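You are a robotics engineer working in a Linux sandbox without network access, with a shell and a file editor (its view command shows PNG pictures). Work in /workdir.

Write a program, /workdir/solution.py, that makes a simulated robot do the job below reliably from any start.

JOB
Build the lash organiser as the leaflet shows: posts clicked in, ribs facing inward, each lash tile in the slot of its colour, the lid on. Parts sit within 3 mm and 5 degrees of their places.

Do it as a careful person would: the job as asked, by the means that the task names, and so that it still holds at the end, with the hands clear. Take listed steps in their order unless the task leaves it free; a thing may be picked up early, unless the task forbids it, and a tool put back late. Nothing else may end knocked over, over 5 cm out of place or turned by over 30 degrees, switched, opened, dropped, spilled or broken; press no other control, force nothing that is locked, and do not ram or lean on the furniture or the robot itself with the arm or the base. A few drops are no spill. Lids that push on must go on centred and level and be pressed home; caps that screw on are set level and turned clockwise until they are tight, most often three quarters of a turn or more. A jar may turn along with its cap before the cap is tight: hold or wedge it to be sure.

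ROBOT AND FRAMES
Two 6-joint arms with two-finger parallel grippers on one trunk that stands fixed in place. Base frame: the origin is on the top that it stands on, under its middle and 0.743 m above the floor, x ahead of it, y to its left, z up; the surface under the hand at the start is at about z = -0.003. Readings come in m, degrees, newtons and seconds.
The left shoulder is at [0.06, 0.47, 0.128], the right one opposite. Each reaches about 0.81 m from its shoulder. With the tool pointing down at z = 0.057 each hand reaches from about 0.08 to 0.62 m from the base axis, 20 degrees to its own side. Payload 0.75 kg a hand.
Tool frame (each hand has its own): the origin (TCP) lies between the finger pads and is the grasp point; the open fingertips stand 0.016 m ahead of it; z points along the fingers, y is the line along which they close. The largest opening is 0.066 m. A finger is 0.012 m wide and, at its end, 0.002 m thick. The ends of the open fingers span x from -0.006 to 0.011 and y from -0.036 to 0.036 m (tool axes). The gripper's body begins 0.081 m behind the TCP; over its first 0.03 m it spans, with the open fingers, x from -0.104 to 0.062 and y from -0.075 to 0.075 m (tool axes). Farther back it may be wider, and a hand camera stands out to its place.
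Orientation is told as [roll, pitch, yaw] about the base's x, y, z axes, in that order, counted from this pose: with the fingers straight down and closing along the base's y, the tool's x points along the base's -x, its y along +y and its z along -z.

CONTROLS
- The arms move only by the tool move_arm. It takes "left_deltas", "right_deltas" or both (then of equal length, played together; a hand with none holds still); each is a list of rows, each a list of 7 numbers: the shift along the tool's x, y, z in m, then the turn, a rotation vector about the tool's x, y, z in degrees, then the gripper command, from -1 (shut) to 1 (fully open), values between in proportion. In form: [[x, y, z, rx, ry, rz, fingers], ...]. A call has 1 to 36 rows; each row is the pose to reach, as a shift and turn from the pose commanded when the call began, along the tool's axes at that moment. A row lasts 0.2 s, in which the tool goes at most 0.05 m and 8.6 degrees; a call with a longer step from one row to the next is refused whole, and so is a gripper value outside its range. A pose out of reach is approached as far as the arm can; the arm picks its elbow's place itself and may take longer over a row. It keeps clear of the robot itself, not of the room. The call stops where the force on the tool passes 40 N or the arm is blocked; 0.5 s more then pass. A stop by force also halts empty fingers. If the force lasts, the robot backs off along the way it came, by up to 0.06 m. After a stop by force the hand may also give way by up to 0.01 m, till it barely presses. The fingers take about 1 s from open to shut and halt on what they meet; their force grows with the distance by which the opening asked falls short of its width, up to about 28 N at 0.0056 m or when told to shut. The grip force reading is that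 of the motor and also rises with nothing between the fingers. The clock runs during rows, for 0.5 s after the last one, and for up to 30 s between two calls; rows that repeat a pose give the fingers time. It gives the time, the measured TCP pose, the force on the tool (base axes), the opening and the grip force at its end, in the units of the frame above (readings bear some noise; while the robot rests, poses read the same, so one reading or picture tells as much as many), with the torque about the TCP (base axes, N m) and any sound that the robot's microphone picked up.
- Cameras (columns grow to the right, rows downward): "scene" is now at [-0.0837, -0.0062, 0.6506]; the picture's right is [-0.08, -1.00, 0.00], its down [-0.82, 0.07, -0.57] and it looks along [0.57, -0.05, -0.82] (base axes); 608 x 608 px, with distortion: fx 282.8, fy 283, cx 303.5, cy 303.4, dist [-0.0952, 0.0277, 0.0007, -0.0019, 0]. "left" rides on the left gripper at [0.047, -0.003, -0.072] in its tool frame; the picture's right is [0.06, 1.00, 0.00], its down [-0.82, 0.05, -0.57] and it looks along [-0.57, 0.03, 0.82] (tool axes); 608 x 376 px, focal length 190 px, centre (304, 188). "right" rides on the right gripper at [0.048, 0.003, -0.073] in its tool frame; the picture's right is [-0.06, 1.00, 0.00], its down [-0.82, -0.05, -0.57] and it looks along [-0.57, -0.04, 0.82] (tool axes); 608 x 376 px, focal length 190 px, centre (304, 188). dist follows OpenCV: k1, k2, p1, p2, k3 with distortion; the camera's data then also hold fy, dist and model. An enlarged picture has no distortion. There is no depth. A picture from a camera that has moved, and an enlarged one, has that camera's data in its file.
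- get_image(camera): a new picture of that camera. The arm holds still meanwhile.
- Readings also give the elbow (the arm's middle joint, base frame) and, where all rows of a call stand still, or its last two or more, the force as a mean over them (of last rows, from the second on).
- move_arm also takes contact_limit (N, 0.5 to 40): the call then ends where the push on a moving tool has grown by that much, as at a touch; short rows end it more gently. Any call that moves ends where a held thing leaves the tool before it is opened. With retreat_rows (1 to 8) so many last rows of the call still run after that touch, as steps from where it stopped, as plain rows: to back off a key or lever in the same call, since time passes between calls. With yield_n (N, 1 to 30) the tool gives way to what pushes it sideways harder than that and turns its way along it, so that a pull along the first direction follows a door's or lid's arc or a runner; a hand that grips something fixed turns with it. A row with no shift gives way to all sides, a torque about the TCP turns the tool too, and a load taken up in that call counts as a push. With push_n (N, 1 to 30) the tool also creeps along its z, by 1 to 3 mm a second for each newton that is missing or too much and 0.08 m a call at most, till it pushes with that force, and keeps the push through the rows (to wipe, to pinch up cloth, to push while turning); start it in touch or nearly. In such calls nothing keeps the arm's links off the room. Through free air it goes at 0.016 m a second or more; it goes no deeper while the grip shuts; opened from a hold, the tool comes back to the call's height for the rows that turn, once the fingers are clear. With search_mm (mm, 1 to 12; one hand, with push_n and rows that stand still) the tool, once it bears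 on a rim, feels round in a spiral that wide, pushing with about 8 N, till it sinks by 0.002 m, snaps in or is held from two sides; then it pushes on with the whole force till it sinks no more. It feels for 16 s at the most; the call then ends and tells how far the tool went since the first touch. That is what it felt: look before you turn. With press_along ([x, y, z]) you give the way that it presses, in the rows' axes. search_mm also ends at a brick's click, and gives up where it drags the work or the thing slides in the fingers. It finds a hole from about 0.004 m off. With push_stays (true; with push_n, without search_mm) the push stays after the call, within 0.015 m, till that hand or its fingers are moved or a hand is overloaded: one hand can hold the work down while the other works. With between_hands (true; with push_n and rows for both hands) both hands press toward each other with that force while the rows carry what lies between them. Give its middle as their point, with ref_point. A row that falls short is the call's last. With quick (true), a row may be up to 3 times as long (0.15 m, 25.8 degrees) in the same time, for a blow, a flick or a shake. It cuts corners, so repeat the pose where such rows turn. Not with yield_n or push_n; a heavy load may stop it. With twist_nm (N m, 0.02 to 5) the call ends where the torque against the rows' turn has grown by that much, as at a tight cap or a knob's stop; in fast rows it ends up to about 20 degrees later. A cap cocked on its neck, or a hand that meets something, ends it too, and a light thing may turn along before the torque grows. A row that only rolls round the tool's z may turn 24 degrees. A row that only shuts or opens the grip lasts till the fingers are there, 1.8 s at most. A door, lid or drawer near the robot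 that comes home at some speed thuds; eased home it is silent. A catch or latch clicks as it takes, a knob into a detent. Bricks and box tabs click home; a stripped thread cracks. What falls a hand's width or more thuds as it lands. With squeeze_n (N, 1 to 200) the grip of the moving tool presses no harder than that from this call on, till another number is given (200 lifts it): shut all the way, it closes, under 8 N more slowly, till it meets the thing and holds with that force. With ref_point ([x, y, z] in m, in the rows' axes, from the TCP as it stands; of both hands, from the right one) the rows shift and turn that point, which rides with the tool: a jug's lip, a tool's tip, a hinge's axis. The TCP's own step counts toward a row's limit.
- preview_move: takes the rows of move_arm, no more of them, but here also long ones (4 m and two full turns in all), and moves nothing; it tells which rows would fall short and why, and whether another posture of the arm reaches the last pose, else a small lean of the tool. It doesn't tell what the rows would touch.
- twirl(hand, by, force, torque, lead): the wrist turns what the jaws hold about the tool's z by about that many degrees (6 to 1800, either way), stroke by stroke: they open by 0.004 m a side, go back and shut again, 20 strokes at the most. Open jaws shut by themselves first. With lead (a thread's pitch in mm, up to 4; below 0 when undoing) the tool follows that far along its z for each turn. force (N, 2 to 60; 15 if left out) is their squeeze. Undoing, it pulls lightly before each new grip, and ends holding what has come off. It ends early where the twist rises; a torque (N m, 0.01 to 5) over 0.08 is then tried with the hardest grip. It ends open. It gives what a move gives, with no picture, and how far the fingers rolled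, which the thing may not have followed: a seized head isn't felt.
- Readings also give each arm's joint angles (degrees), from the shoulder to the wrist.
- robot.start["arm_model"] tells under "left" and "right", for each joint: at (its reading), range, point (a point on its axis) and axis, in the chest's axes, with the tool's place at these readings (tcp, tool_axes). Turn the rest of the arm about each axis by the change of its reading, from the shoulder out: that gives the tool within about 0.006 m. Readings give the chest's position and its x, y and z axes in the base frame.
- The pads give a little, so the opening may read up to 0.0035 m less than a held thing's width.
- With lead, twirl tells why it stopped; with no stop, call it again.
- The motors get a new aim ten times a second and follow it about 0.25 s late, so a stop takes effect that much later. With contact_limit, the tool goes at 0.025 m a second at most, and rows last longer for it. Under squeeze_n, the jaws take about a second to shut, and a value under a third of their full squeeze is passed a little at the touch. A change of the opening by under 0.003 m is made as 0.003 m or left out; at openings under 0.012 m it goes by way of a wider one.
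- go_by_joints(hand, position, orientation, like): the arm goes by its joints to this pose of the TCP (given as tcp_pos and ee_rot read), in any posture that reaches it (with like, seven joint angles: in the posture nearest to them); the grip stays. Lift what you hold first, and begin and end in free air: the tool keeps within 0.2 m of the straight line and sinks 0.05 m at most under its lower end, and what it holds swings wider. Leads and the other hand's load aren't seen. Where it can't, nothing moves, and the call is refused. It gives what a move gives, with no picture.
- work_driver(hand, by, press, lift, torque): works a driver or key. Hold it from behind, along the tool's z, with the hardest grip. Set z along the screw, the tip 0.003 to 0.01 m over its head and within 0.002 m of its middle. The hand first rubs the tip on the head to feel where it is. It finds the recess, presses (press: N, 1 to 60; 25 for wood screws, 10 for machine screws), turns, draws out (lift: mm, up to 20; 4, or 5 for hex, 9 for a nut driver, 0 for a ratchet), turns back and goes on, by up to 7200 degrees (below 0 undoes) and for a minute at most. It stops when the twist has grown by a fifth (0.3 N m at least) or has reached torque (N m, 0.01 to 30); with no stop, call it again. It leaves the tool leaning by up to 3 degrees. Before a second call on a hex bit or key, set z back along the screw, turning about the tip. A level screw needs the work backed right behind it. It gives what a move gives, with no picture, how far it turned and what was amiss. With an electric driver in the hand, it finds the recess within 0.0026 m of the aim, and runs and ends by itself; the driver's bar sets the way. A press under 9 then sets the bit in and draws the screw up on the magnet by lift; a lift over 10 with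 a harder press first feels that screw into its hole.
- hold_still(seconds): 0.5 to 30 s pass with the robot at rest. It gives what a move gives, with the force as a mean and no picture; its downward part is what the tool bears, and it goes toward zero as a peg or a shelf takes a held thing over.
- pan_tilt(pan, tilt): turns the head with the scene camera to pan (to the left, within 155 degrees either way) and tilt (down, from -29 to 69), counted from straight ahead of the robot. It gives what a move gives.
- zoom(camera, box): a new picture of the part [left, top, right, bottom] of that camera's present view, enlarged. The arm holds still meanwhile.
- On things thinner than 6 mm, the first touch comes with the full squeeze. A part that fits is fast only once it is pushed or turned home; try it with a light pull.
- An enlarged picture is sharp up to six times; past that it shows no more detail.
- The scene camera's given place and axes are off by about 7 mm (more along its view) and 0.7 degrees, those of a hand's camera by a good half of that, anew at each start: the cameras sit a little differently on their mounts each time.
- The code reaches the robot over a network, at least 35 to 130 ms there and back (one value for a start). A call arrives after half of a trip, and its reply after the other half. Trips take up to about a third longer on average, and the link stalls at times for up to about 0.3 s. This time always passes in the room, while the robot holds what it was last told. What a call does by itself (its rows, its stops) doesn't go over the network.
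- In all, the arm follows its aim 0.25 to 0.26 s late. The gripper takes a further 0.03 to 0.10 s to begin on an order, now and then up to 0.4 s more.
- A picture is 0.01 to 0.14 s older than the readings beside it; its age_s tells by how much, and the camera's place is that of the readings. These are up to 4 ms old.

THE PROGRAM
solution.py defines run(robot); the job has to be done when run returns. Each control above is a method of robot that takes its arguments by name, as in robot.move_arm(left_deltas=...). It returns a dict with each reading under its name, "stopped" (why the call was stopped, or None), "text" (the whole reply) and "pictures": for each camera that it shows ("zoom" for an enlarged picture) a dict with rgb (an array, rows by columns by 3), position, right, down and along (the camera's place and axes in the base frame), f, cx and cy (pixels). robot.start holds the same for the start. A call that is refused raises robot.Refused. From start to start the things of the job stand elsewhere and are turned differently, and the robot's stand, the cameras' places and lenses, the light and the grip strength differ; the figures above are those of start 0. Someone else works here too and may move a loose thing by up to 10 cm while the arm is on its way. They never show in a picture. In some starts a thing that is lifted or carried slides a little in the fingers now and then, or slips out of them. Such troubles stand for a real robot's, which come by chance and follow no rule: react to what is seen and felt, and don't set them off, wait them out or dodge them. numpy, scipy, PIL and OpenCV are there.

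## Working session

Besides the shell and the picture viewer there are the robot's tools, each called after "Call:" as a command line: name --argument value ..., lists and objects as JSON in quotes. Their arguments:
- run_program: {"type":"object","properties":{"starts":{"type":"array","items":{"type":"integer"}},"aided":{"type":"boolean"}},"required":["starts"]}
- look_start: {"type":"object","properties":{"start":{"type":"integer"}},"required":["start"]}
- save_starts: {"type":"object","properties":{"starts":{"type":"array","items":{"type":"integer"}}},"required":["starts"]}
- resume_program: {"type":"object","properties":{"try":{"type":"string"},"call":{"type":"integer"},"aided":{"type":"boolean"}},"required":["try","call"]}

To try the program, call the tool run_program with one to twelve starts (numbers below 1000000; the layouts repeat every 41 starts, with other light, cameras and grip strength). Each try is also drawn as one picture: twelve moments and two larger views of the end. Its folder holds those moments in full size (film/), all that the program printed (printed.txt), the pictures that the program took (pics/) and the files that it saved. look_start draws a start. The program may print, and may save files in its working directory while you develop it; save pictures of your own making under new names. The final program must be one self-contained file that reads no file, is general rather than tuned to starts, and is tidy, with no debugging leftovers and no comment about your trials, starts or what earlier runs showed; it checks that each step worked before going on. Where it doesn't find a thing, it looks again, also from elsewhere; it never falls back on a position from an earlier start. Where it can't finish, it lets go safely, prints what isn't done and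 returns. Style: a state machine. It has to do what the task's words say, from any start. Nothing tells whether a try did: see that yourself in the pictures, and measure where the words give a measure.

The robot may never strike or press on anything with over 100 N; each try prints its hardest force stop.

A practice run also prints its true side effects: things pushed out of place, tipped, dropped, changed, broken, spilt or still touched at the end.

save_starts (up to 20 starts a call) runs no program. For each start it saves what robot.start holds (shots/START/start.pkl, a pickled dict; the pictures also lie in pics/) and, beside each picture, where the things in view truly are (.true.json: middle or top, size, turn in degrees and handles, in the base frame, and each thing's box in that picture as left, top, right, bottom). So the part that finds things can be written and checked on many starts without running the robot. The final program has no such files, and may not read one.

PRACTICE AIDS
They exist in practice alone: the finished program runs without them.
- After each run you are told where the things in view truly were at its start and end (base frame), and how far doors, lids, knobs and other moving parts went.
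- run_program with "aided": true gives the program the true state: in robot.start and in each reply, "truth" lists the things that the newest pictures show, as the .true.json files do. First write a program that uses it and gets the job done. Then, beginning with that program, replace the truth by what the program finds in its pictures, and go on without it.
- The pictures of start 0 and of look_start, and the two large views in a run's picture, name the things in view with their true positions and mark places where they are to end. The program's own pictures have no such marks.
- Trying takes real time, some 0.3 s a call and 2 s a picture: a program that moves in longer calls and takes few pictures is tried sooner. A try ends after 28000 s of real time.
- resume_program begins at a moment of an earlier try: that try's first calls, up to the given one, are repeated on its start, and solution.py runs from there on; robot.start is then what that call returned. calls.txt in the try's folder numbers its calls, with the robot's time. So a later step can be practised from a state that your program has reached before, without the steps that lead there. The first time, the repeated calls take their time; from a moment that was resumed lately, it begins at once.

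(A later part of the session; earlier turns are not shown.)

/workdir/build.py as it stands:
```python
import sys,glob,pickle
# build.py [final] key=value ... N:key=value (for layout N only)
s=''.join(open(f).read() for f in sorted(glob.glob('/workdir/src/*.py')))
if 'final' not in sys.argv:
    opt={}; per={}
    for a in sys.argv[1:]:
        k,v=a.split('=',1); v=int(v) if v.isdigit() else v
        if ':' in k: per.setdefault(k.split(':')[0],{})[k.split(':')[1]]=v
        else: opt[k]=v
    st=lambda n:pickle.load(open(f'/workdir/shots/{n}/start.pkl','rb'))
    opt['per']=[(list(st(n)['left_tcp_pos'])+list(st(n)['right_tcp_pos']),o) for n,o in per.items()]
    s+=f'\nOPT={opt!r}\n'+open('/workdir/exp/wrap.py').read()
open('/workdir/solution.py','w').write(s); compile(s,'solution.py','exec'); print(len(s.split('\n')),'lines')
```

```bash
cd /workdir && cat src/40_parts.py src/50_bench.py
```

```text
# ---------------------------------------------------------------- the parts and their seats

PADS = np.array([3, 0, 12]) * MM


@dataclass(eq=False)
class Grip:
    T: np.ndarray  # the tool's pose in the part's frame
    width: float
    cost: float


def grips(width, points, tilts, turns=2, roll=0, shallow=0):
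    """Grips with the pads at the points (mm), leaning by the tilts (degrees, each with its cost)."""
    return [Grip(shift(*np.array(point) * MM) @ turn(x=roll * DEG) @ turn(z=2 * np.pi * k / turns) @ DOWNWARD
                 @ turn(y=tilt * DEG) @ shift(*-PADS - shallow * MM * UP), width * MM, 0.3 * number + cost + shallow / 8)
            for number, point in enumerate(points) for tilt, cost in tilts.items() for k in range(turns)]


def around(*middles):
    return {middle + lean: abs(lean) / 40 for middle in middles for lean in (0, -22, 22, -45, 45)}


def plate_spares(thickness, half_length, height):
    """Grips for a plate that lies flat, or stands on an end or on its head."""
    x = min(half_length - 14, 50)
    return (grips(height, [(x, -3, height / 2), (-x, -3, height / 2)], around(0), roll=90)
            + grips(height, [(x, 3, height / 2), (-x, 3, height / 2)], around(0), roll=-90)
            + grips(thickness, [(side * x, max(thickness / 2 - 2.5, 0), z) for side in (-1, 1) for z in (11, height - 11)],
                    around(0, 90, 180, 270)))


@dataclass(eq=False)
class Kind:
    hand: str          # the hand on its side of the table
    turns: int         # ways in which it fits its seat
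    grips: list        # grips with which it can be put in
    spares: list       # grips from which it has to change hands
    corner: tuple      # the point of it that enters first
    entry: float       # height over the seat at which that point enters
    lift: float        # lift that takes it clear of its neighbours


POST_TILTS = {-52: 0, -60: 0.5, -44: 0.4, -37: 0.6, -28: 0.3, -18: 0.6, 30: 1.6, 45: 2}
PLATE_TILTS = {-20: 0, -10: 0.2, -30: 0.3, 0: 0.5, -38: 1, 12: 1.2, 25: 1.5}
KINDS = {
    "post": Kind("left", 4, grips(18, [(0, 0, 42), (0, 0, 33), (0, 0, 49), (0, 0, 25)], POST_TILTS, 4),
                 [grip for shallow in (0, 8) for grip in grips(18, [(0, 0, 14), (0, 0, 24), (0, 0, 46)],
                                                               around(-90, 90), 4, shallow=shallow)],
                 (0, 0, -9 * MM), 9 * MM, 50 * MM),
    "side panel": Kind("right", 1, grips(8.5, [(10, 2.25, 28), (-10, 2.25, 28)], PLATE_TILTS),
                       plate_spares(8.5, 97, 42), (97.4 * MM, 0, 11 * MM), 57 * MM, 60 * MM),
    "end panel": Kind("right", 2, grips(4, [(0, 0, 28), (8, 0, 28), (-8, 0, 28)], PLATE_TILTS),
                      plate_spares(4, 45, 42), (45.4 * MM, 0, 11 * MM), 57 * MM, 60 * MM),
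    "tile": Kind("left", 2, grips(5, [(0, 0, 53), (8, 0, 53), (-8, 0, 53)], PLATE_TILTS),
                 plate_spares(5, 47, 64), (47 * MM, 0, 0), 42 * MM, 78 * MM),
    "lid": Kind("right", 2, grips(12, [(0, 0, 30)], PLATE_TILTS), [], (0, 0, 0), 4 * MM, 60 * MM),
}


class Part(Frame):
    def __init__(self, name, shape):
        super().__init__(np.eye(4), None, shape, name)
        self.kind = KINDS["tile" if name.endswith("tile") else name]


class Seat:
    """A place on the foot for a part of that name."""

    def __init__(self, name, x, y, z, yaw=0):
        self.name, self.T, self.part = name, shift(x * MM, y * MM, z * MM) @ turn(z=yaw * DEG), None

    def ways(self, part):
        """The poses on the foot in which the part fits."""
        return [self.T @ turn(z=2 * np.pi * k / part.kind.turns) for k in range(part.kind.turns)]

    def miss(self, part, foot):
        """The part's shift and turn from this seat."""
        misses = [untwist(inverse(foot.world @ way) @ part.world) for way in self.ways(part)]
        return min(misses, key=lambda miss: norm(miss[3:]))


def leaflet():
    """All seats, in the order in which the leaflet fills them."""
    return ([Seat("post", x, y, 10) for x, y in CORNERS]
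            + [Seat("side panel", 0, 50, 0, 180), Seat("side panel", 0, -50, 0)]
            + [Seat("end panel", x, 0, 0, 90) for x in (-102, 102)]
            + [Seat(colour + " tile", 20 * k - 80, 0, 0, 90) for k, colour in enumerate(COLOURS)]
            + [Seat("lid", 0, 0, 64)])


def marks(material, weight, xs, ys, z):
    return [(material, weight / len(xs) / len(ys), x, y, z) for x in xs for y in ys]


TRAY_MARKS = (marks("tray", 1, (-128, -60, 0, 128), (-115, 115), 6) + marks("tray", 0.5, (-128, -40), (-60, 0, 60), 6)
              + marks("tray", -0.5, (-100, 0, 100), (-138, 138), 6) + marks("tray", -0.5, (-150, 150), (-90, 0, 90), 6))
FOOT_MARKS = ([mark for x, y in CORNERS for mark in marks("gold", 1, span(6, x), span(6, y), 24)
               + marks("gold", -1, span(20, x), span(20, y), 16)]
              + [(colour, 0.3, 20 * k - 80, -63.5, 16) for k, colour in enumerate(COLOURS)]
              + marks("marble", 0.5, (-70, 0, 70), (-40, 40), 16))
LYING_POST = shift(-24.5 * MM, 0, 9 * MM) @ turn(y=np.pi / 2)

# The ways in which a loose part can rest: marks to find it by, and the poses that these may stand for.
RESTS = {
    "post": [(marks("gold", 1, (-26, -13, 0, 13, 26), (-6, 6), 12) + marks("gold", -0.4, (-20, 0, 20), (-19, 19), 12)
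              + marks("gold", -0.2, (-43, 43), (0,), 12), [LYING_POST, turn(z=np.pi) @ LYING_POST]),
             ([mark for z in (18, 34, 50, 66) for mark in marks("gold", 1, (-6, 6), (-6, 6), z)],
              [shift(z=11 * MM) @ turn(z=yaw) for yaw in (0, 0.52, 1.05)])],
}


# ---------------------------------------------------------------- the bench

def region_points(region, z=0.0):
    return np.array(list(itertools.product(*region, [z])))


def table_grey(picture):
    """The colour that the bare table has in this camera."""
    view = View(picture, Frame(camera_pose(picture)), 1.0)
    pixels = view.project(region_points((np.arange(0.08, 0.5, 0.01), np.arange(-0.4, 0.4, 0.01))))
    colours = view.sample(pixels[view.inside(pixels)][None])[0]
    colours = colours[np.ptp(colours, axis=1) < 0.35 * colours.max(1)]
    grey = np.median(colours[colours.max(1) > 0.7 * np.percentile(colours.max(1), 92)], axis=0)
    return grey.mean() * (grey / grey.mean()) ** 0.7


class Bench:
    """Where everything is believed to be, and the looks that keep that up to date."""

    LEFT, MIDDLE, RIGHT = ((-0.06, 0.36), (0.04, 0.46)), ((0.1, 0.52), (-0.24, 0.18)), ((0.08, 0.56), (-0.56, -0.12))

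    def __init__(self, robot):
        self.robot, self.belief = robot, Belief()
        self.lenses = robot.start["pictures"]
        self.greys = {name: table_grey(picture) for name, picture in self.lenses.items()}
        self.arms = {name: Arm(robot, name, self.belief) for name in ("left", "right")}
        self.cameras = {name: arm.camera for name, arm in self.arms.items()}
        self.cameras["scene"] = self.belief.doubt(Frame(camera_pose(self.lenses["scene"])), spread([5, 5, 9], 0.6))
        self.table = self.belief.doubt(Frame(shift(z=-5 * MM)), spread([0, 0, 4], 0))
        self.foot = Frame(np.eye(4), None, FOOT, "foot")
        self.trays = {"left": Frame(np.eye(4), None, TILE_TRAY, "tile tray"),
                      "right": Frame(np.eye(4), None, PANEL_TRAY, "panel tray")}
        self.seats = leaflet()
        shapes = {"post": POST, "side panel": SIDE, "end panel": END, "lid": LID, **TILES}
        self.parts = [Part(seat.name, shapes[seat.name]) for seat in self.seats]

    @property
    def level(self):
        return self.table.T[2, 3]

    def things(self, *left_out):
        """The things whose place is known."""
        return [thing for thing in (self.foot, *self.trays.values(), *self.parts)
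                if thing.hangs_on(self.table, *(arm.tool for arm in self.arms.values())) and thing not in left_out]

    def bodies(self):
        return self.things() + [body for arm in self.arms.values() for body in arm.bodies]

    def loose(self, name):
        return [part for part in self.parts if part.name == name and part.parent in (self.table, *self.trays.values())]

    def other(self, arm):
        return self.arms["right" if arm.name == "left" else "left"]

    def view(self, name, points=None):
        """A new picture from that camera, enlarged to show the points."""
        if points is None:
            picture = self.robot.get_image(camera=name)["pictures"][name]
        else:
            lens = self.lenses[name]
            size = np.array(lens["rgb"].shape[1::-1])
            local = apply(inverse(self.cameras[name].world), points)
            flat = np.clip(local[:, :2] / np.maximum(local[:, 2:], 0.01), -1.6, 1.6)
            k1, k2 = lens.get("dist", (0, 0))[:2]
            squared = norm(flat)[:, None] ** 2
            pixels = lens["f"] * flat * (1 + k1 * squared + k2 * squared ** 2) + [lens["cx"], lens["cy"]]
            half = size * np.clip((np.ptp(pixels, axis=0) / size).max() * 1.12, 1 / 6, 1) / 2
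            middle = np.clip((pixels.min(0) + pixels.max(0)) / 2, half, size - half)
            corners = np.rint(np.r_[middle - half, middle + half]).astype(int).tolist()
            picture = self.robot.zoom(camera=name, box=corners)["pictures"]["zoom"]
        if name in self.arms:
            self.arms[name].note(camera_pose(picture) @ inverse(self.arms[name].mount))
        return View(picture, self.cameras[name], self.greys[name])

    def confirm(self, views, *wanted, starts=80):
        """Updates the belief from the views, if they show the wanted things about where they should be."""
        for thing in self.things(*self.trays.values()):
            self.belief.doubt(thing, spread([0.15, 0.15, 0], [0, 0, 0.05]) if thing is self.foot else spread(0.1, 0.1))
        fit = Fit(views, self.bodies(), self.things(), self.belief, starts)
        if all(fit.support(thing) > 0.45 for thing in wanted) and (wanted or fit.support() > 0.45):
            fit.accept()
            return True
        fit.undo()
        return False

    def locate(self, thing, views, poses, doubt):
        """Puts the thing on the table at whichever of the poses the views bear out best, if any."""
        thing.parent, results = self.table, []
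        for T in poses:
            thing.T = inverse(self.table.T) @ T
            tracked = [other for other in self.things() if other.hangs_on(thing)]
            fit = Fit(views, self.bodies(), tracked, Belief([(thing, doubt)]), 100)
            results.append((fit.support(), fit.score, thing.T))
        support, _, T = max(results, key=lambda result: result[0] ** 2 * result[1], default=(0, 0, None))
        if support > 0.5:
            self.belief.place(thing, T, self.table, doubt)
        else:
            thing.parent = None
        return thing.parent is not None

    def locate_level(self, thing, view, poses, height):
        """Like locate, for a thing that stands level at that height over the table."""
        if not self.locate(thing, [view], [T @ shift(z=height) for T in poses], spread([5, 5, 8], [0.6, 0.6, 3])):
            return False
        place = view.on_level(view.project(thing.world[:3, 3]), self.level + height)[0]
        self.belief.place(thing, shift(*place[:2], height) @ turn(z=yaw_of(thing.T)), self.table,
                          spread([10, 10, 0.2], [0.02, 0.02, 2]))
        if not self.confirm([view], thing, starts=10):
            thing.parent = None
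        return thing.parent is not None

    def find_foot(self):
        self.foot.parent = None
        view = self.view("scene", region_points(((0.06, 0.58), (-0.32, 0.24))))
        region = (0.12, 0.5), (-0.24, 0.16)
        for T in likely_places(view, FOOT_MARKS, region, self.level, self.things(), count=3):
            near = self.view("scene", apply(T, FOOT.outline))
            if self.locate_level(self.foot, near, [T, T @ turn(z=np.pi)], 16 * MM):
                return
        raise Setback("the foot is not in sight")

    def find_tray(self, name):
        tray, side = self.trays[name], self.arms[name].side
        view = self.view("scene", region_points(((0.08, 0.62), span(0.3, 0.3 * side))))
        places = likely_places(view, TRAY_MARKS, ((0.2, 0.5), span(0.2, 0.3 * side)), self.level, count=2)
        places = [shift(*T[:3, 3]) @ turn(z=wrap(yaw_of(T), np.pi / 2)) for T in places]
        if not self.locate_level(tray, view, places, 6 * MM):
            raise Setback(f"the {tray.name} is not in sight")

    def take_stock(self, name):
        """Sees which parts stand in that tray's holders."""
        tray = self.trays[name]
        view = self.view("scene", apply(tray.world, region_points((span(0.14), span(0.13)), 30 * MM)))
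        if name == "left":
            parts = [part for part in self.parts if part.kind is KINDS["tile"]]
            holders = [shift(48 * MM, 24 * MM * k) for k in range(-4, 5)]
            top = region_points((np.linspace(-0.04, 0.04, 9), [0]), 62 * MM)
            pixels = np.array([view.project(apply(tray.world @ T, top)) for T in holders])
            match = np.array([view.sample(pixels, view.mask(colour)).mean(1) for colour in COLOURS])
            holders = [holders[k] for k in linear_sum_assignment(-match)[1]]
        else:
            parts = [part for part in self.parts if part.kind.hand == "right"]
            holders = [shift(x * MM, y * MM) @ turn(z=-np.pi / 2)
                       for x, y in ((-67, 0), (-23, 0), (-107, 58), (-107, -58), (69, 0))]
        stock = [(part, T) for part, T in zip(parts, holders) if part.parent is None]
        for part, T in stock:
            self.belief.place(part, T, tray, spread([1, 0.7, 0.4], [0.1 if part.name == "lid" else 1, 0.1, 0.4]))
        fit = Fit([view], self.bodies(), self.things(), self.belief)
        fit.accept()
        for part, _ in stock:
            if fit.support(part) < 0.3:
                part.parent = None

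    def find_loose(self, name, region):
        """Searches the region for the missing parts of that name."""
        view = self.view("scene", region_points(region, 20 * MM))
        for part in [part for part in self.parts if part.name == name and part.parent is None]:
            poses = [T @ rest for signs, rests in RESTS[name]
                     for T in likely_places(view, signs, region, self.level, self.things(), count=2) for rest in rests]
            if not self.locate(part, [view], poses, about(part.shape.centre, spread(4, 6))):
                return

    def learn_mount(self, arm, views):
        """Finds from the fingers' outlines how the camera sits on the hand."""
        fit = Fit(views, arm.bodies, arm.fingers.values(), self.belief, 200)
        if fit.support() > 0.5:
            fit.accept()
        else:
            fit.undo()

    def clearance(self, solids, *left_out):
        """The least distance of the solids (pose and shape) from the table and the things on it."""
        others = [(thing.world, thing.shape) for thing in self.things(*left_out)] + [(np.eye(4), SURROUNDINGS)]
        lowest = min(apply(T, shape.outline)[:, 2].min() for T, shape in solids) - self.level
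        return min(lowest, separation(solids, others))
```

```bash
cd /workdir && cat src/60_plans.py src/70_job.py
```

```text
# ---------------------------------------------------------------- planning

TOO_COSTLY, HANDOVER_COST = 16, 3


def raised(T, height):
    return shift(z=height) @ T


def way_out(T):
    """The most upward direction in which a tool at this pose can move along its pads."""
    return unit(UP - T[2, 1] * T[:3, 1])


def backed(T, distance):
    return shift(*way_out(T) * distance) @ T


def hover_height(kind):
    return kind.entry + max(kind.corner[2], 0) + 12 * MM


def cheapest(options):
    return min(options, key=lambda option: option[0])


def best_way(bench, arm, part, seat, grip):
    """The strain and the pose on the foot with which the part, so gripped, is best put into its seat."""
    best = np.inf, None
    for way in seat.ways(part):
        T = bench.foot.world @ way @ grip.T
        strain = max(arm.strain(T), arm.strain(raised(T, hover_height(part.kind))))
        if strain < best[0] and T[2, 2] < -0.4 and bench.clearance(hand_at(T, grip.width + 4 * MM), part) > 0:
            best = strain, way
    return best


def pick_strain(arm, part, T):
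    """Strain of taking the part with the tool at T; the fingers have to close level and point down."""
    if T[2, 2] > -0.55 or abs(T[2, 1]) > 0.75:
        return np.inf
    return max(arm.strain(T), arm.strain(backed(T, part.kind.lift - 10 * MM)))


def best_opening(bench, part, grip):
    """The cost of the crowding around the fingers, and the opening that keeps it least.

    Loose posts may be nudged aside if need be; nothing else may be touched.
    """
    options = []
    for opening in {min(grip.width + 2 * gap * MM, Arm.WIDEST) for gap in (6, 4, 2.5)}:
        hand = hand_at(part.world @ grip.T, opening)
        room = bench.clearance(hand, part) / MM
        firm_room = room if room > 2 else bench.clearance(hand, part, *bench.loose("post")) / MM
        narrowness = 6 - (opening - grip.width) / (2 * MM)
        options.append((2 * max(2 - firm_room, 0) ** 2 + 0.7 * max(3 - room, 0) + 0.03 * narrowness ** 2, opening))
    return min(options)


def second_grips(bench, taker, part, seat, grip):
    """Grips, the best first, with which the other hand can take the part over; those that suit the seat lead."""
    holder = hand_at(grip.T, grip.width + 8 * MM)
    seating = [other for other in part.kind.grips if other.T[:3, 2] @ grip.T[:3, 2] < 0.35]
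    spares = [other for other in part.kind.spares if other.T[:3, 2] @ grip.T[:3, 2] < 0 and other.width < 20 * MM]
    for other in sorted(seating, key=lambda other: other.cost) + spares:
        if separation(holder, hand_at(other.T, other.width + 12 * MM) + hand_at(other.T, other.width)) > 6 * MM:
            strain = best_way(bench, taker, part, seat, other)[0] if other in seating else 2 * HANDOVER_COST
            if strain < 2 or other in spares:
                yield strain + other.cost, other


def plan_handover(bench, giver, part, seat, grip):
    """The other hand's grip, and the part's pose in the air while it changes hands."""
    taker = bench.other(giver)
    for _, other in itertools.islice(second_grips(bench, taker, part, seat, grip), 8):
        pointing = [[0, -giver.side, -1], [0, -taker.side, -1]]
        facing = Rotation.align_vectors(pointing, [grip.T[:3, 2], other.T[:3, 2] + 0.01 * other.T[:3, 1]])[0]
        options = []
        for x, roll, pitch, yaw in itertools.product((0.26, 0.34), (0, -20, 20), (0, -25, 25), (0, -25, 25)):
            T = (shift(x, 0, 0.19) @ turn(roll * DEG, pitch * DEG, yaw * DEG) @ pose(facing.as_matrix(), 0)
                 @ shift(*-apply(other.T, PADS)))
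            options.append((sum(arm.strain(T @ G @ shift(z=-back)) for arm, G in ((giver, grip.T), (taker, other.T))
                                for back in (0, 0.09)) + (abs(roll) + abs(pitch) + abs(yaw)) / 100, T))
        strain, T = cheapest(options)
        if strain < 5:
            return other, T
    raise Setback(f"the {part.name} cannot change hands")


def plan_pick(bench, seat):
    """The loose part, arm, grip and opening with which the seat is best filled."""
    options = [(grip.cost + pick_strain(arm, part, part.world @ grip.T) + HANDOVER_COST * (not direct), direct, part, arm, grip)
               for part in bench.loose(seat.name) for arm in bench.arms.values() for direct in (True, False)
               for grip in part.kind.grips + ([] if direct else part.kind.spares)]
    best = TOO_COSTLY, None
    for cost, direct, part, arm, grip in sorted(options, key=lambda option: option[0]):
        if cost >= best[0] - 0.2:
            break
        crowding, opening = best_opening(bench, part, grip)
        if cost + crowding < best[0] - 0.2:
            onward = (best_way(bench, arm, part, seat, grip) if direct
                      else next(second_grips(bench, bench.other(arm), part, seat, grip), [np.inf]))[0]
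            best = cheapest([best, (cost + crowding + onward, (part, arm, grip, opening))])
    if best[1] is None:
        raise Setback(f"there is no way to take the {seat.name}")
    return best[1]


def stretch(bench, x, y, yaw):
    """How far from its shoulder a wrist has to go to fill the open seats, for each place of the foot."""
    place, heading, worst = np.asarray(x + 1j * y)[..., None], np.exp(1j * np.asarray(yaw))[..., None], 0
    for seat, part in zip(bench.seats, bench.parts):
        if seat.part is None:
            arm = bench.arms[part.kind.hand]
            tools = np.array([seat.T @ grip.T for grip in part.kind.grips if grip.cost <= 0.5])
            wrists = arm.wrist(raised(tools, bench.foot.world[2, 3] + hover_height(part.kind))) + arm.shoulder * [1, 1, 0]
            flat = np.abs(place + heading * (wrists[:, 0] + 1j * wrists[:, 1]) - complex(*arm.shoulder[:2]))
            worst = np.maximum(worst, np.hypot(flat, wrists[:, 2]).min(-1))
    return worst


def plan_drag(bench, holding=None):
    """The arm, the socket and the foot's poses along the stroke that best brings the foot within reach.

    A slab that is pulled by one point turns by (r x v) / (r^2 + c^2), where c is the radius of its friction.
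    """
    step, friction_radius = 12 * MM, 0.12
    T = bench.foot.world
    obstacles = np.vstack([apply(thing.world, thing.shape.outline) for thing in bench.things(bench.foot)
                           if thing.parent is bench.table] + [SURROUNDINGS.outline])
    obstacles = np.unique(np.round((obstacles[:, 0] + 1j * obstacles[:, 1]) / (8 * MM))) * 8 * MM
    obstacles = np.complex64(obstacles[np.abs(obstacles - 0.3) < 0.32])
    lengths = step * np.arange(24)
    moves = step * np.exp(1j * (np.arange(0, 360, 15)[:, None, None] * DEG + np.linspace(-8, 8, 5)[:, None] * lengths))
    moves = moves.reshape(-1, len(lengths)) * (lengths > 0)
    best = np.inf, None
    for corner in CORNERS:
        lever = complex(*corner) * MM
        sockets = complex(*T[:2, 3]) + lever * np.exp(1j * yaw_of(T)) + np.cumsum(moves, axis=1)
        yaws = np.full(moves.shape, yaw_of(T))
        for k in range(1, len(lengths)):
            moment = (np.conj(lever * np.exp(1j * yaws[:, k - 1])) * moves[:, k]).imag
            yaws[:, k] = yaws[:, k - 1] + moment / (abs(lever) ** 2 + friction_radius ** 2)
        places = sockets - lever * np.exp(1j * yaws)
        local = (obstacles - np.complex64(places)[..., None]) * np.complex64(np.exp(-1j * yaws))[..., None]
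        room = np.maximum(np.abs(local.real) - 122 * MM, np.abs(local.imag + 8 * MM) - 75 * MM).min(2)
        cost = (10 * np.maximum(stretch(bench, places.real, places.imag, yaws) - 0.535, 0) + 0.5 * lengths
                + 3 * np.maximum(0.025 - room, 0) + 5 * np.maximum(0.235 - places.real, 0))
        for arm in bench.arms.values():
            possible = (np.abs(sockets - complex(*arm.shoulder[:2])) < 0.55) & (room > min(8 * MM, room[0, 0] - MM))
            possible = np.logical_and.accumulate(possible, axis=1) & (lengths > 0)
            costs = np.where(possible, cost + 0.08 * (holding != (arm, corner)), np.inf)
            i, j = np.unravel_index(costs.argmin(), costs.shape)
            if costs[i, j] < best[0]:
                stroke = [shift(place.real, place.imag, T[2, 3]) @ turn(z=yaw)
                          for place, yaw in zip(places[i, :j + 1], yaws[i, :j + 1])]
                best = costs[i, j], (arm, corner, stroke)
    if best[1] is None:
        raise Setback("the foot cannot be brought within reach")
    return best[1]


# ---------------------------------------------------------------- the state machine

class Job:
    """Each state is a method that does one step, checks it and returns the next state."""

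    MOST_SETBACKS = 4

    def __init__(self, robot):
        self.robot, self.bench = robot, Bench(robot)
        self.belief = self.bench.belief
        self.arm = self.part = self.seat = self.grip = self.opening = self.way = None
        self.setbacks = self.attempts = self.handovers = self.drags = 0
        self.calibrated = False

    def run(self, state=None):
        state = state or self.begin
        while state is not None:
            try:
                state = self.step(state)
            except (Setback, self.robot.Refused) as trouble:
                print(f"{state.__name__}: {trouble}")
                self.setbacks += 1
                state = self.recover if self.setbacks < self.MOST_SETBACKS else None

    def step(self, state):
        return state()

    # Places for a hand that has nothing to do.

    def stand_aside(self, arm):
        arm.travel(shift(0.3, 0.58 * arm.side, 0.23) @ DOWNWARD)

    def watch(self, arm):
        """Holds the hand's camera so that it sees the foot between the open fingers."""
        foot = self.bench.foot.world[:3, 3]
        place = np.array([0.34, foot[1] + 0.31 * arm.side, 0.18])
        arm.asked = arm.WIDEST
        arm.travel(shift(*place) @ turn(z=np.arctan2(*(foot - place)[1::-1])) @ DOWNWARD @ turn(y=-8 * DEG))

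    # Getting to know the bench.

    def begin(self):
        for arm in self.bench.arms.values():
            arm.anchor()
        return self.survey

    def survey(self):
        bench = self.bench
        for arm in bench.arms.values():
            self.stand_aside(arm)
        for part in bench.parts:
            if part in bench.loose(part.name):
                part.parent = None
        for name in bench.trays:
            bench.find_tray(name)
        bench.find_foot()
        for name in bench.trays:
            bench.take_stock(name)
        bench.find_loose("post", bench.LEFT)
        return self.choose if self.calibrated else self.calibrate

    def calibrate(self):
        bench = self.bench
        for arm in bench.arms.values():
            target = (bench.foot.world[:3, 3] + bench.trays[arm.name].world[:3, 3]) / 2
            bearing = np.arctan2(*(target - arm.shoulder)[1::-1])
            seen = 0
            for distance, yaw, tilt, opening in ((0.36, 0, 5, 66), (0.42, 90, 20, 24), (0.42, -90, 15, 66)):
                arm.asked = opening * MM
                arm.travel(shift(*arm.shoulder[:2], 0.19) @ turn(z=bearing) @ shift(distance)
                           @ turn(z=yaw * DEG * arm.side) @ DOWNWARD @ turn(y=tilt * DEG))
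                tips = apply(arm.tool.world, region_points((span(0.02), span(0.045))))
                views = [bench.view(arm.name), bench.view(arm.name, tips)]
                bench.learn_mount(arm, views)
                seen += bench.confirm(views[:1], starts=500) and bench.confirm(views)
            self.stand_aside(arm)
            if seen < 2:
                raise Setback(f"the {arm.name} camera does not recognise the bench")
        self.calibrated = True
        return self.choose

    def recover(self):
        arm = self.arm
        if arm is not None:
            if arm.held is not None and self.holds(arm, self.grip.width):
                return None
            if arm.held is not None:
                arm.held.parent, arm.held = None, None
            arm.grip(arm.opening + 8 * MM)
            arm.rise(60 * MM)
        return self.survey

    # Deciding what comes next.

    def choose(self):
        bench = self.bench
        seats = [seat for seat in bench.seats if seat.part is None]
        if not seats:
            return self.finish
        foot = bench.foot.world
        if stretch(bench, *foot[:2, 3], yaw_of(foot)) > 0.555 + 0.004 * self.drags:
            return self.drag
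        name = seats[0].name
        if not bench.loose(name):
            return self.search
        shoulder = bench.arms[bench.loose(name)[0].kind.hand].shoulder
        self.seat = max((seat for seat in seats if seat.name == name), key=lambda seat: norm((foot @ seat.T)[:3, 3] - shoulder))
        self.part, self.arm, self.grip, self.opening = plan_pick(bench, self.seat)
        return self.pick

    def search(self):
        """Looks all over the table for the part that is due."""
        bench = self.bench
        name = next(seat.name for seat in bench.seats if seat.part is None)
        for arm in bench.arms.values():
            self.stand_aside(arm)
        for region in (bench.LEFT, bench.MIDDLE, bench.RIGHT):
            if name in RESTS:
                bench.find_loose(name, region)
            if bench.loose(name):
                return self.choose
        raise Setback(f"no {name} is in sight")

    def drag(self):
        """Pulls the foot by a corner towards where both arms reach all its seats."""
        bench, foot = self.bench, self.bench.foot
        self.drags += 1
        arm, corner, stroke = plan_drag(bench)
        self.arm = arm
        socket, post = np.r_[corner, 0] * MM, bench.seats[CORNERS.index(corner)].part
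        grip = min((grip.T for grip in grips(17, [(*corner, 6.5 if post is None else 56)], {0: 0}, 4)),
                   key=lambda grip: max(abs(arm.angles(T @ grip)[5]) for T in stroke)
                   - 100 * min(bench.clearance(hand_at(T @ grip, 29 * MM), foot, post) for T in (stroke[0], stroke[-1])))
        self.stand_aside(bench.other(arm))
        arm.asked = 29 * MM
        arm.travel(raised(foot.world @ grip, 60 * MM))
        arm.line(raised(foot.world @ grip, 30 * MM))
        self.belief.doubt(foot, spread([2, 2, 0], [0, 0, 1]))
        if not bench.confirm([bench.view(arm.name)], foot):
            raise Setback("the foot is not where it was")
        self.close_on(arm, foot.world @ grip, 17 * MM)
        for _ in range(6):
            stroke = stroke[1:8]
            arm.pull([T @ grip for T in stroke], 9)
            guess = shift(*apply(arm.tool.world, PADS)[:2], foot.T[2, 3]) @ turn(z=yaw_of(stroke[-1])) @ shift(*-socket)
            self.belief.place(foot, guess, bench.table, about(socket, spread([4, 4, 0.2], [0.1, 0.1, 6])))
            if not (self.holds(arm, 17 * MM)
                    and bench.confirm([bench.view("scene", apply(foot.world, FOOT.outline))], foot, starts=300)):
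                break
            if stretch(bench, *foot.T[:2, 3], yaw_of(foot.T)) < 0.542:
                break
            *holding, stroke = plan_drag(bench, (arm, corner))
            if holding != [arm, corner] or max(arm.strain(T @ grip) for T in stroke[:8]) == np.inf:
                break
        arm.grip(29 * MM)
        arm.rise(50 * MM)
        self.stand_aside(arm)
        bench.find_foot()
        return self.choose

    # Taking a part.

    @staticmethod
    def holds(arm, width):
        return max(width - 3.6 * MM, 1.2 * MM) < arm.opening < width + 1.5 * MM

    def close_on(self, arm, T, width):
        """Lowers the open fingers to the pose and shuts them on something that wide."""
        arm.line(backed(T, 22 * MM))
        arm.dip(arm.poise(T, PADS, 6 * MM, np.clip((arm.opening - width) / 7, 0.3 * MM, 0.9 * MM)), PADS)
        arm.grip(0)
        if not self.holds(arm, width):
            raise Setback("the fingers did not get hold")

    def pick(self):
        bench, arm, part = self.bench, self.arm, self.part
        self.watch(bench.other(arm))
        arm.asked = max(45 * MM, self.opening)
        arm.travel(backed(part.world @ self.grip.T, part.kind.lift - 10 * MM))
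        self.belief.doubt(part, spread(1, 1))
        if not bench.confirm([bench.view(arm.name)], part, starts=200):
            raise Setback(f"the {part.name} is not where it was")
        arm.grip(self.opening)
        self.close_on(arm, part.world @ self.grip.T, self.grip.width)
        self.take_up()
        arm.rise(part.kind.lift, way_out(arm.tool.world))
        self.attempts = self.handovers = 0
        return self.carry

    def hand_over(self):
        """Passes the part to the other hand, in the air over the foot."""
        bench, giver, part = self.bench, self.arm, self.part
        taker = bench.other(giver)
        self.handovers += 1
        if self.handovers > 3:
            raise Setback(f"no grip on the {part.name} suits its seat")
        grip, T = plan_handover(bench, giver, part, self.seat, self.present_grip())
        self.stand_aside(taker)
        giver.travel(T @ inverse(part.T))
        taker.asked = 45 * MM
        taker.travel(T @ grip.T @ shift(z=-90 * MM))
        for back in (35 * MM, 0):
            self.see_held()
            taker.grip(grip.width + 12 * MM + back / 2)
            taker.line(part.world @ grip.T @ shift(z=-back))
        taker.grip(0)
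        if not self.holds(taker, grip.width):
            self.withdraw(taker)
            return self.hand_over
        giver.held, self.arm, self.grip = None, taker, grip
        self.take_up()
        self.withdraw(giver)
        return self.carry

    def withdraw(self, arm):
        arm.grip(max(arm.opening, self.grip.width) + 10 * MM)
        arm.line(arm.tool.world @ shift(z=-90 * MM), 10 * MM)
        self.watch(arm)

    def take_up(self):
        """Notes that the part now lies flat between the pads."""
        arm, part = self.arm, self.part
        miss = untwist(shift(*-PADS) @ inverse(arm.tool.world) @ part.world @ self.grip.T @ shift(*PADS))
        held = shift(*PADS) @ twist(miss * [1, 0, 1, 0, 1, 0]) @ shift(*-PADS) @ inverse(self.grip.T)
        self.belief.place(part, held, arm.tool, spread(0, 0))
        arm.held = part
        self.allow_slip(1, 1)

    def present_grip(self):
        return Grip(inverse(self.part.T), self.grip.width, 0)

    def allow_slip(self, mm, degrees):
        pads = adjoint(inverse(self.part.T) @ shift(*PADS))
        self.belief.doubt(self.part, pads @ spread([mm, 0.2, mm], [0.7, degrees, 0.7]) @ pads.T)

    def check_held(self):
        if not self.holds(self.arm, self.grip.width):
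            raise Setback(f"the {self.part.name} has slipped out")

    def see_held(self, *also):
        """Looks from all three cameras at the held part and, if that is given too, at the foot."""
        bench, arm, part = self.bench, self.arm, self.part
        self.check_held()
        points = np.vstack([apply(T, part.shape.outline) for T in [part.world] + [foot.world @ self.way for foot in also]])
        views = [bench.view(arm.name, points if part.name == "post" else None), bench.view("scene", points),
                 bench.view(bench.other(arm).name, points)]
        for mm, degrees in ((1.5, 2), (6, 10)):
            self.allow_slip(mm, degrees)
            self.belief.doubt(bench.foot, spread([mm / 2, mm / 2, 0], [0, 0, degrees / 6]))
            if bench.confirm(views, part, *also, starts=300):
                return
        raise Setback(f"the {part.name} or the foot is not where it should be")

    # Putting it in.

    def tool_for(self, height, lean=0.0, outward=0.0):
        """The tool's pose that has the part's leading corner that high over its place, the other one higher by lean."""
        corner = np.array(self.corner)
        T = shift(*corner) @ shift(np.sign(corner[0]) * outward) @ turn(y=lean and lean / (2 * corner[0])) @ shift(*-corner)
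        return raised(self.bench.foot.world @ self.way, height) @ T @ inverse(self.part.T)

    def depth(self, corner):
        """How far that corner of the part has entered."""
        return self.part.kind.entry + corner[2] - apply(inverse(self.bench.foot.world @ self.way) @ self.part.world, corner)[2]

    def carry(self):
        """Brings the part over its seat."""
        arm, part = self.arm, self.part
        self.check_held()
        self.way = best_way(self.bench, arm, part, self.seat, self.present_grip())[1]
        if self.way is None:
            return self.hand_over
        self.corner = part.kind.corner
        arm.travel(self.tool_for(hover_height(part.kind) + 10 * MM))
        self.see_held(self.bench.foot)
        return self.enter

    def enter(self):
        """Lowers the part into the mouth of its seat. A plate goes corner first, then against that end, then level."""
        arm, part, kind = self.arm, self.part, self.part.kind
        lean = 7 * MM * (kind.corner[0] > 0)
        nearer_end = np.sign(apply(inverse(part.world), arm.shoulder)[0])
        self.corner, trailing = (np.array(kind.corner) * [end, 1, 1] for end in (nearer_end, -nearer_end))
        self.attempts += 1
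        point = apply(part.T, self.corner)
        arm.line(self.tool_for(hover_height(kind) - 2 * MM, lean))
        arm.poise(self.tool_for(kind.entry, lean, -0.9 * MM), point, hover_height(kind) - kind.entry - 8 * MM,
                  0.6 * MM, 1.5 * part.shape.half[0])
        wanted = 3 * MM if lean else 5 * MM
        for _ in range(3):
            if self.depth(self.corner) < wanted - 1.6 * MM:
                arm.dip(wanted - self.depth(self.corner), point)
        if lean:
            point = apply(part.T, trailing)
            wrist, depth, _ = arm.steer(self.tool_for(kind.entry - lean, lean, 1.2 * MM), point)
            arm.dip(depth + 4 * MM, point, wrist)
            arm.relax()
            self.see_held(self.bench.foot)
        return self.push_down if min(self.depth(self.corner), self.depth(trailing)) > wanted - 2 * MM else self.back_out

    def push_down(self):
        arm, part = self.arm, self.part
        if part.kind.entry > 10 * MM:
            arm.line(self.tool_for(part.kind.entry - 16 * MM), 4 * MM)
            arm.line(self.tool_for(0), 5 * MM)
        part.clicked = arm.press(apply(part.T, (0, 0, 0)), 30 if part.name == "post" else 8)
        self.see_held(self.bench.foot)
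        miss = self.seat.miss(part, self.bench.foot)
        return self.release if norm(miss[:3]) < 2 * MM and norm(miss[3:]) < 3 * DEG else self.back_out

    def back_out(self):
        """Lifts the part clear of the seat for another try."""
        part = self.part
        deepest = max(self.depth(self.corner * [end, 1, 1]) for end in (-1, 1))
        self.arm.rise(deepest + hover_height(part.kind) - part.kind.entry + 5 * MM)
        if self.attempts > 4:
            raise Setback(f"the {part.name} does not go in")
        return self.carry

    def release(self):
        arm, part = self.arm, self.part
        arm.grip(self.grip.width + 7 * MM)
        arm.held, self.seat.part = None, part
        self.belief.place(part, self.way, self.bench.foot, spread(0.5, 0.6))
        arm.rise(40 * MM)
        return self.choose

    def finish(self):
        for arm in self.bench.arms.values():
            self.stand_aside(arm)


def run(robot):
    Job(robot).run()
```

```bash
cd /workdir; cat lg; cat exp/ed.py; cat exp/st.py; cat mont.py; ls runs
```

```text
#!/bin/bash
# lg run from to [pattern to drop]
awk -v a=${2:-0} -v b=${3:-99999} '{n=substr($1,2)+0; if(n>=a&&n<=b)print}' /workdir/runs/$1/dev.txt | grep -Ev "${4:-^$}" | sed -E 's/ +/ /g; s/([0-9]\.[0-9])[0-9]+/\1/g; s/\[ /[/g' | cut -c1-${W:-170}
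def sub(f,*pairs):
    f='/workdir/'+f; s=open(f).read()
    for a,b in zip(pairs[::2],pairs[1::2]):
        assert a in s,(f,a); s=s.replace(a,b)
    open(f,'w').write(s)
def cut(f,a,b,new):
    f='/workdir/'+f; s=open(f).read(); i=s.index(a); j=s.index(b,i) if b else len(s); open(f,'w').write(s[:i]+new+s[j:])
# helper: job=state(run,n)
exec(open('/workdir/exp/dev.py').read()); OPT={}
exec(open('/workdir/exp/wrap.py').read())
DEV['out']=sys.stdout
def state(run,n):
    class R: Refused=KeyError; start=pickle.load(open(f'/workdir/runs/{run}/start.pkl','rb'))
    DEV['robot']=R; DEV['job']=load(f'/workdir/runs/{run}/state_{n:04d}.pkl'); return DEV['job']
import sys,cv2,numpy as np,os
# usage: mont.py out cols scale files...
out,cols,sc=sys.argv[1],int(sys.argv[2]),float(sys.argv[3])
ims=[]
for f in sys.argv[4:]:
    im=cv2.imread(f); im=cv2.resize(im,None,fx=sc,fy=sc,interpolation=cv2.INTER_AREA if sc<1 else cv2.INTER_CUBIC)
    cv2.putText(im,os.path.basename(f)[:-4],(3,14),0,0.45,(0,255,255),1); ims.append(im)
H=max(i.shape[0] for i in ims);W=max(i.shape[1] for i in ims)
rows=[]
for r in range(0,len(ims),cols):
    h=max(i.shape[0] for i in ims[r:r+cols])
    row=np.zeros((h,W*cols,3),np.uint8)
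    for k,i in enumerate(ims[r:r+cols]): row[:i.shape[0],k*W:k*W+i.shape[1]]=i
    rows.append(row)
cv2.imwrite('/workdir/v/'+out+'.jpg',np.vstack(rows),[1,92])
002_start0
003_start0
004_start0
005_start0
006_start0
007_start0
008_start0
008_start1
008_start12
008_start15
008_start18
008_start3
008_start6
008_start8
009_start0
009_start3
010_start3
011_start0
011_start1
011_start12
011_start3
011_start6
011_start8
```

```bash
cd /workdir && python3 build.py until=11 calls=1100 3:first=17 3:halt=enter
```

```text
1731 lines
```

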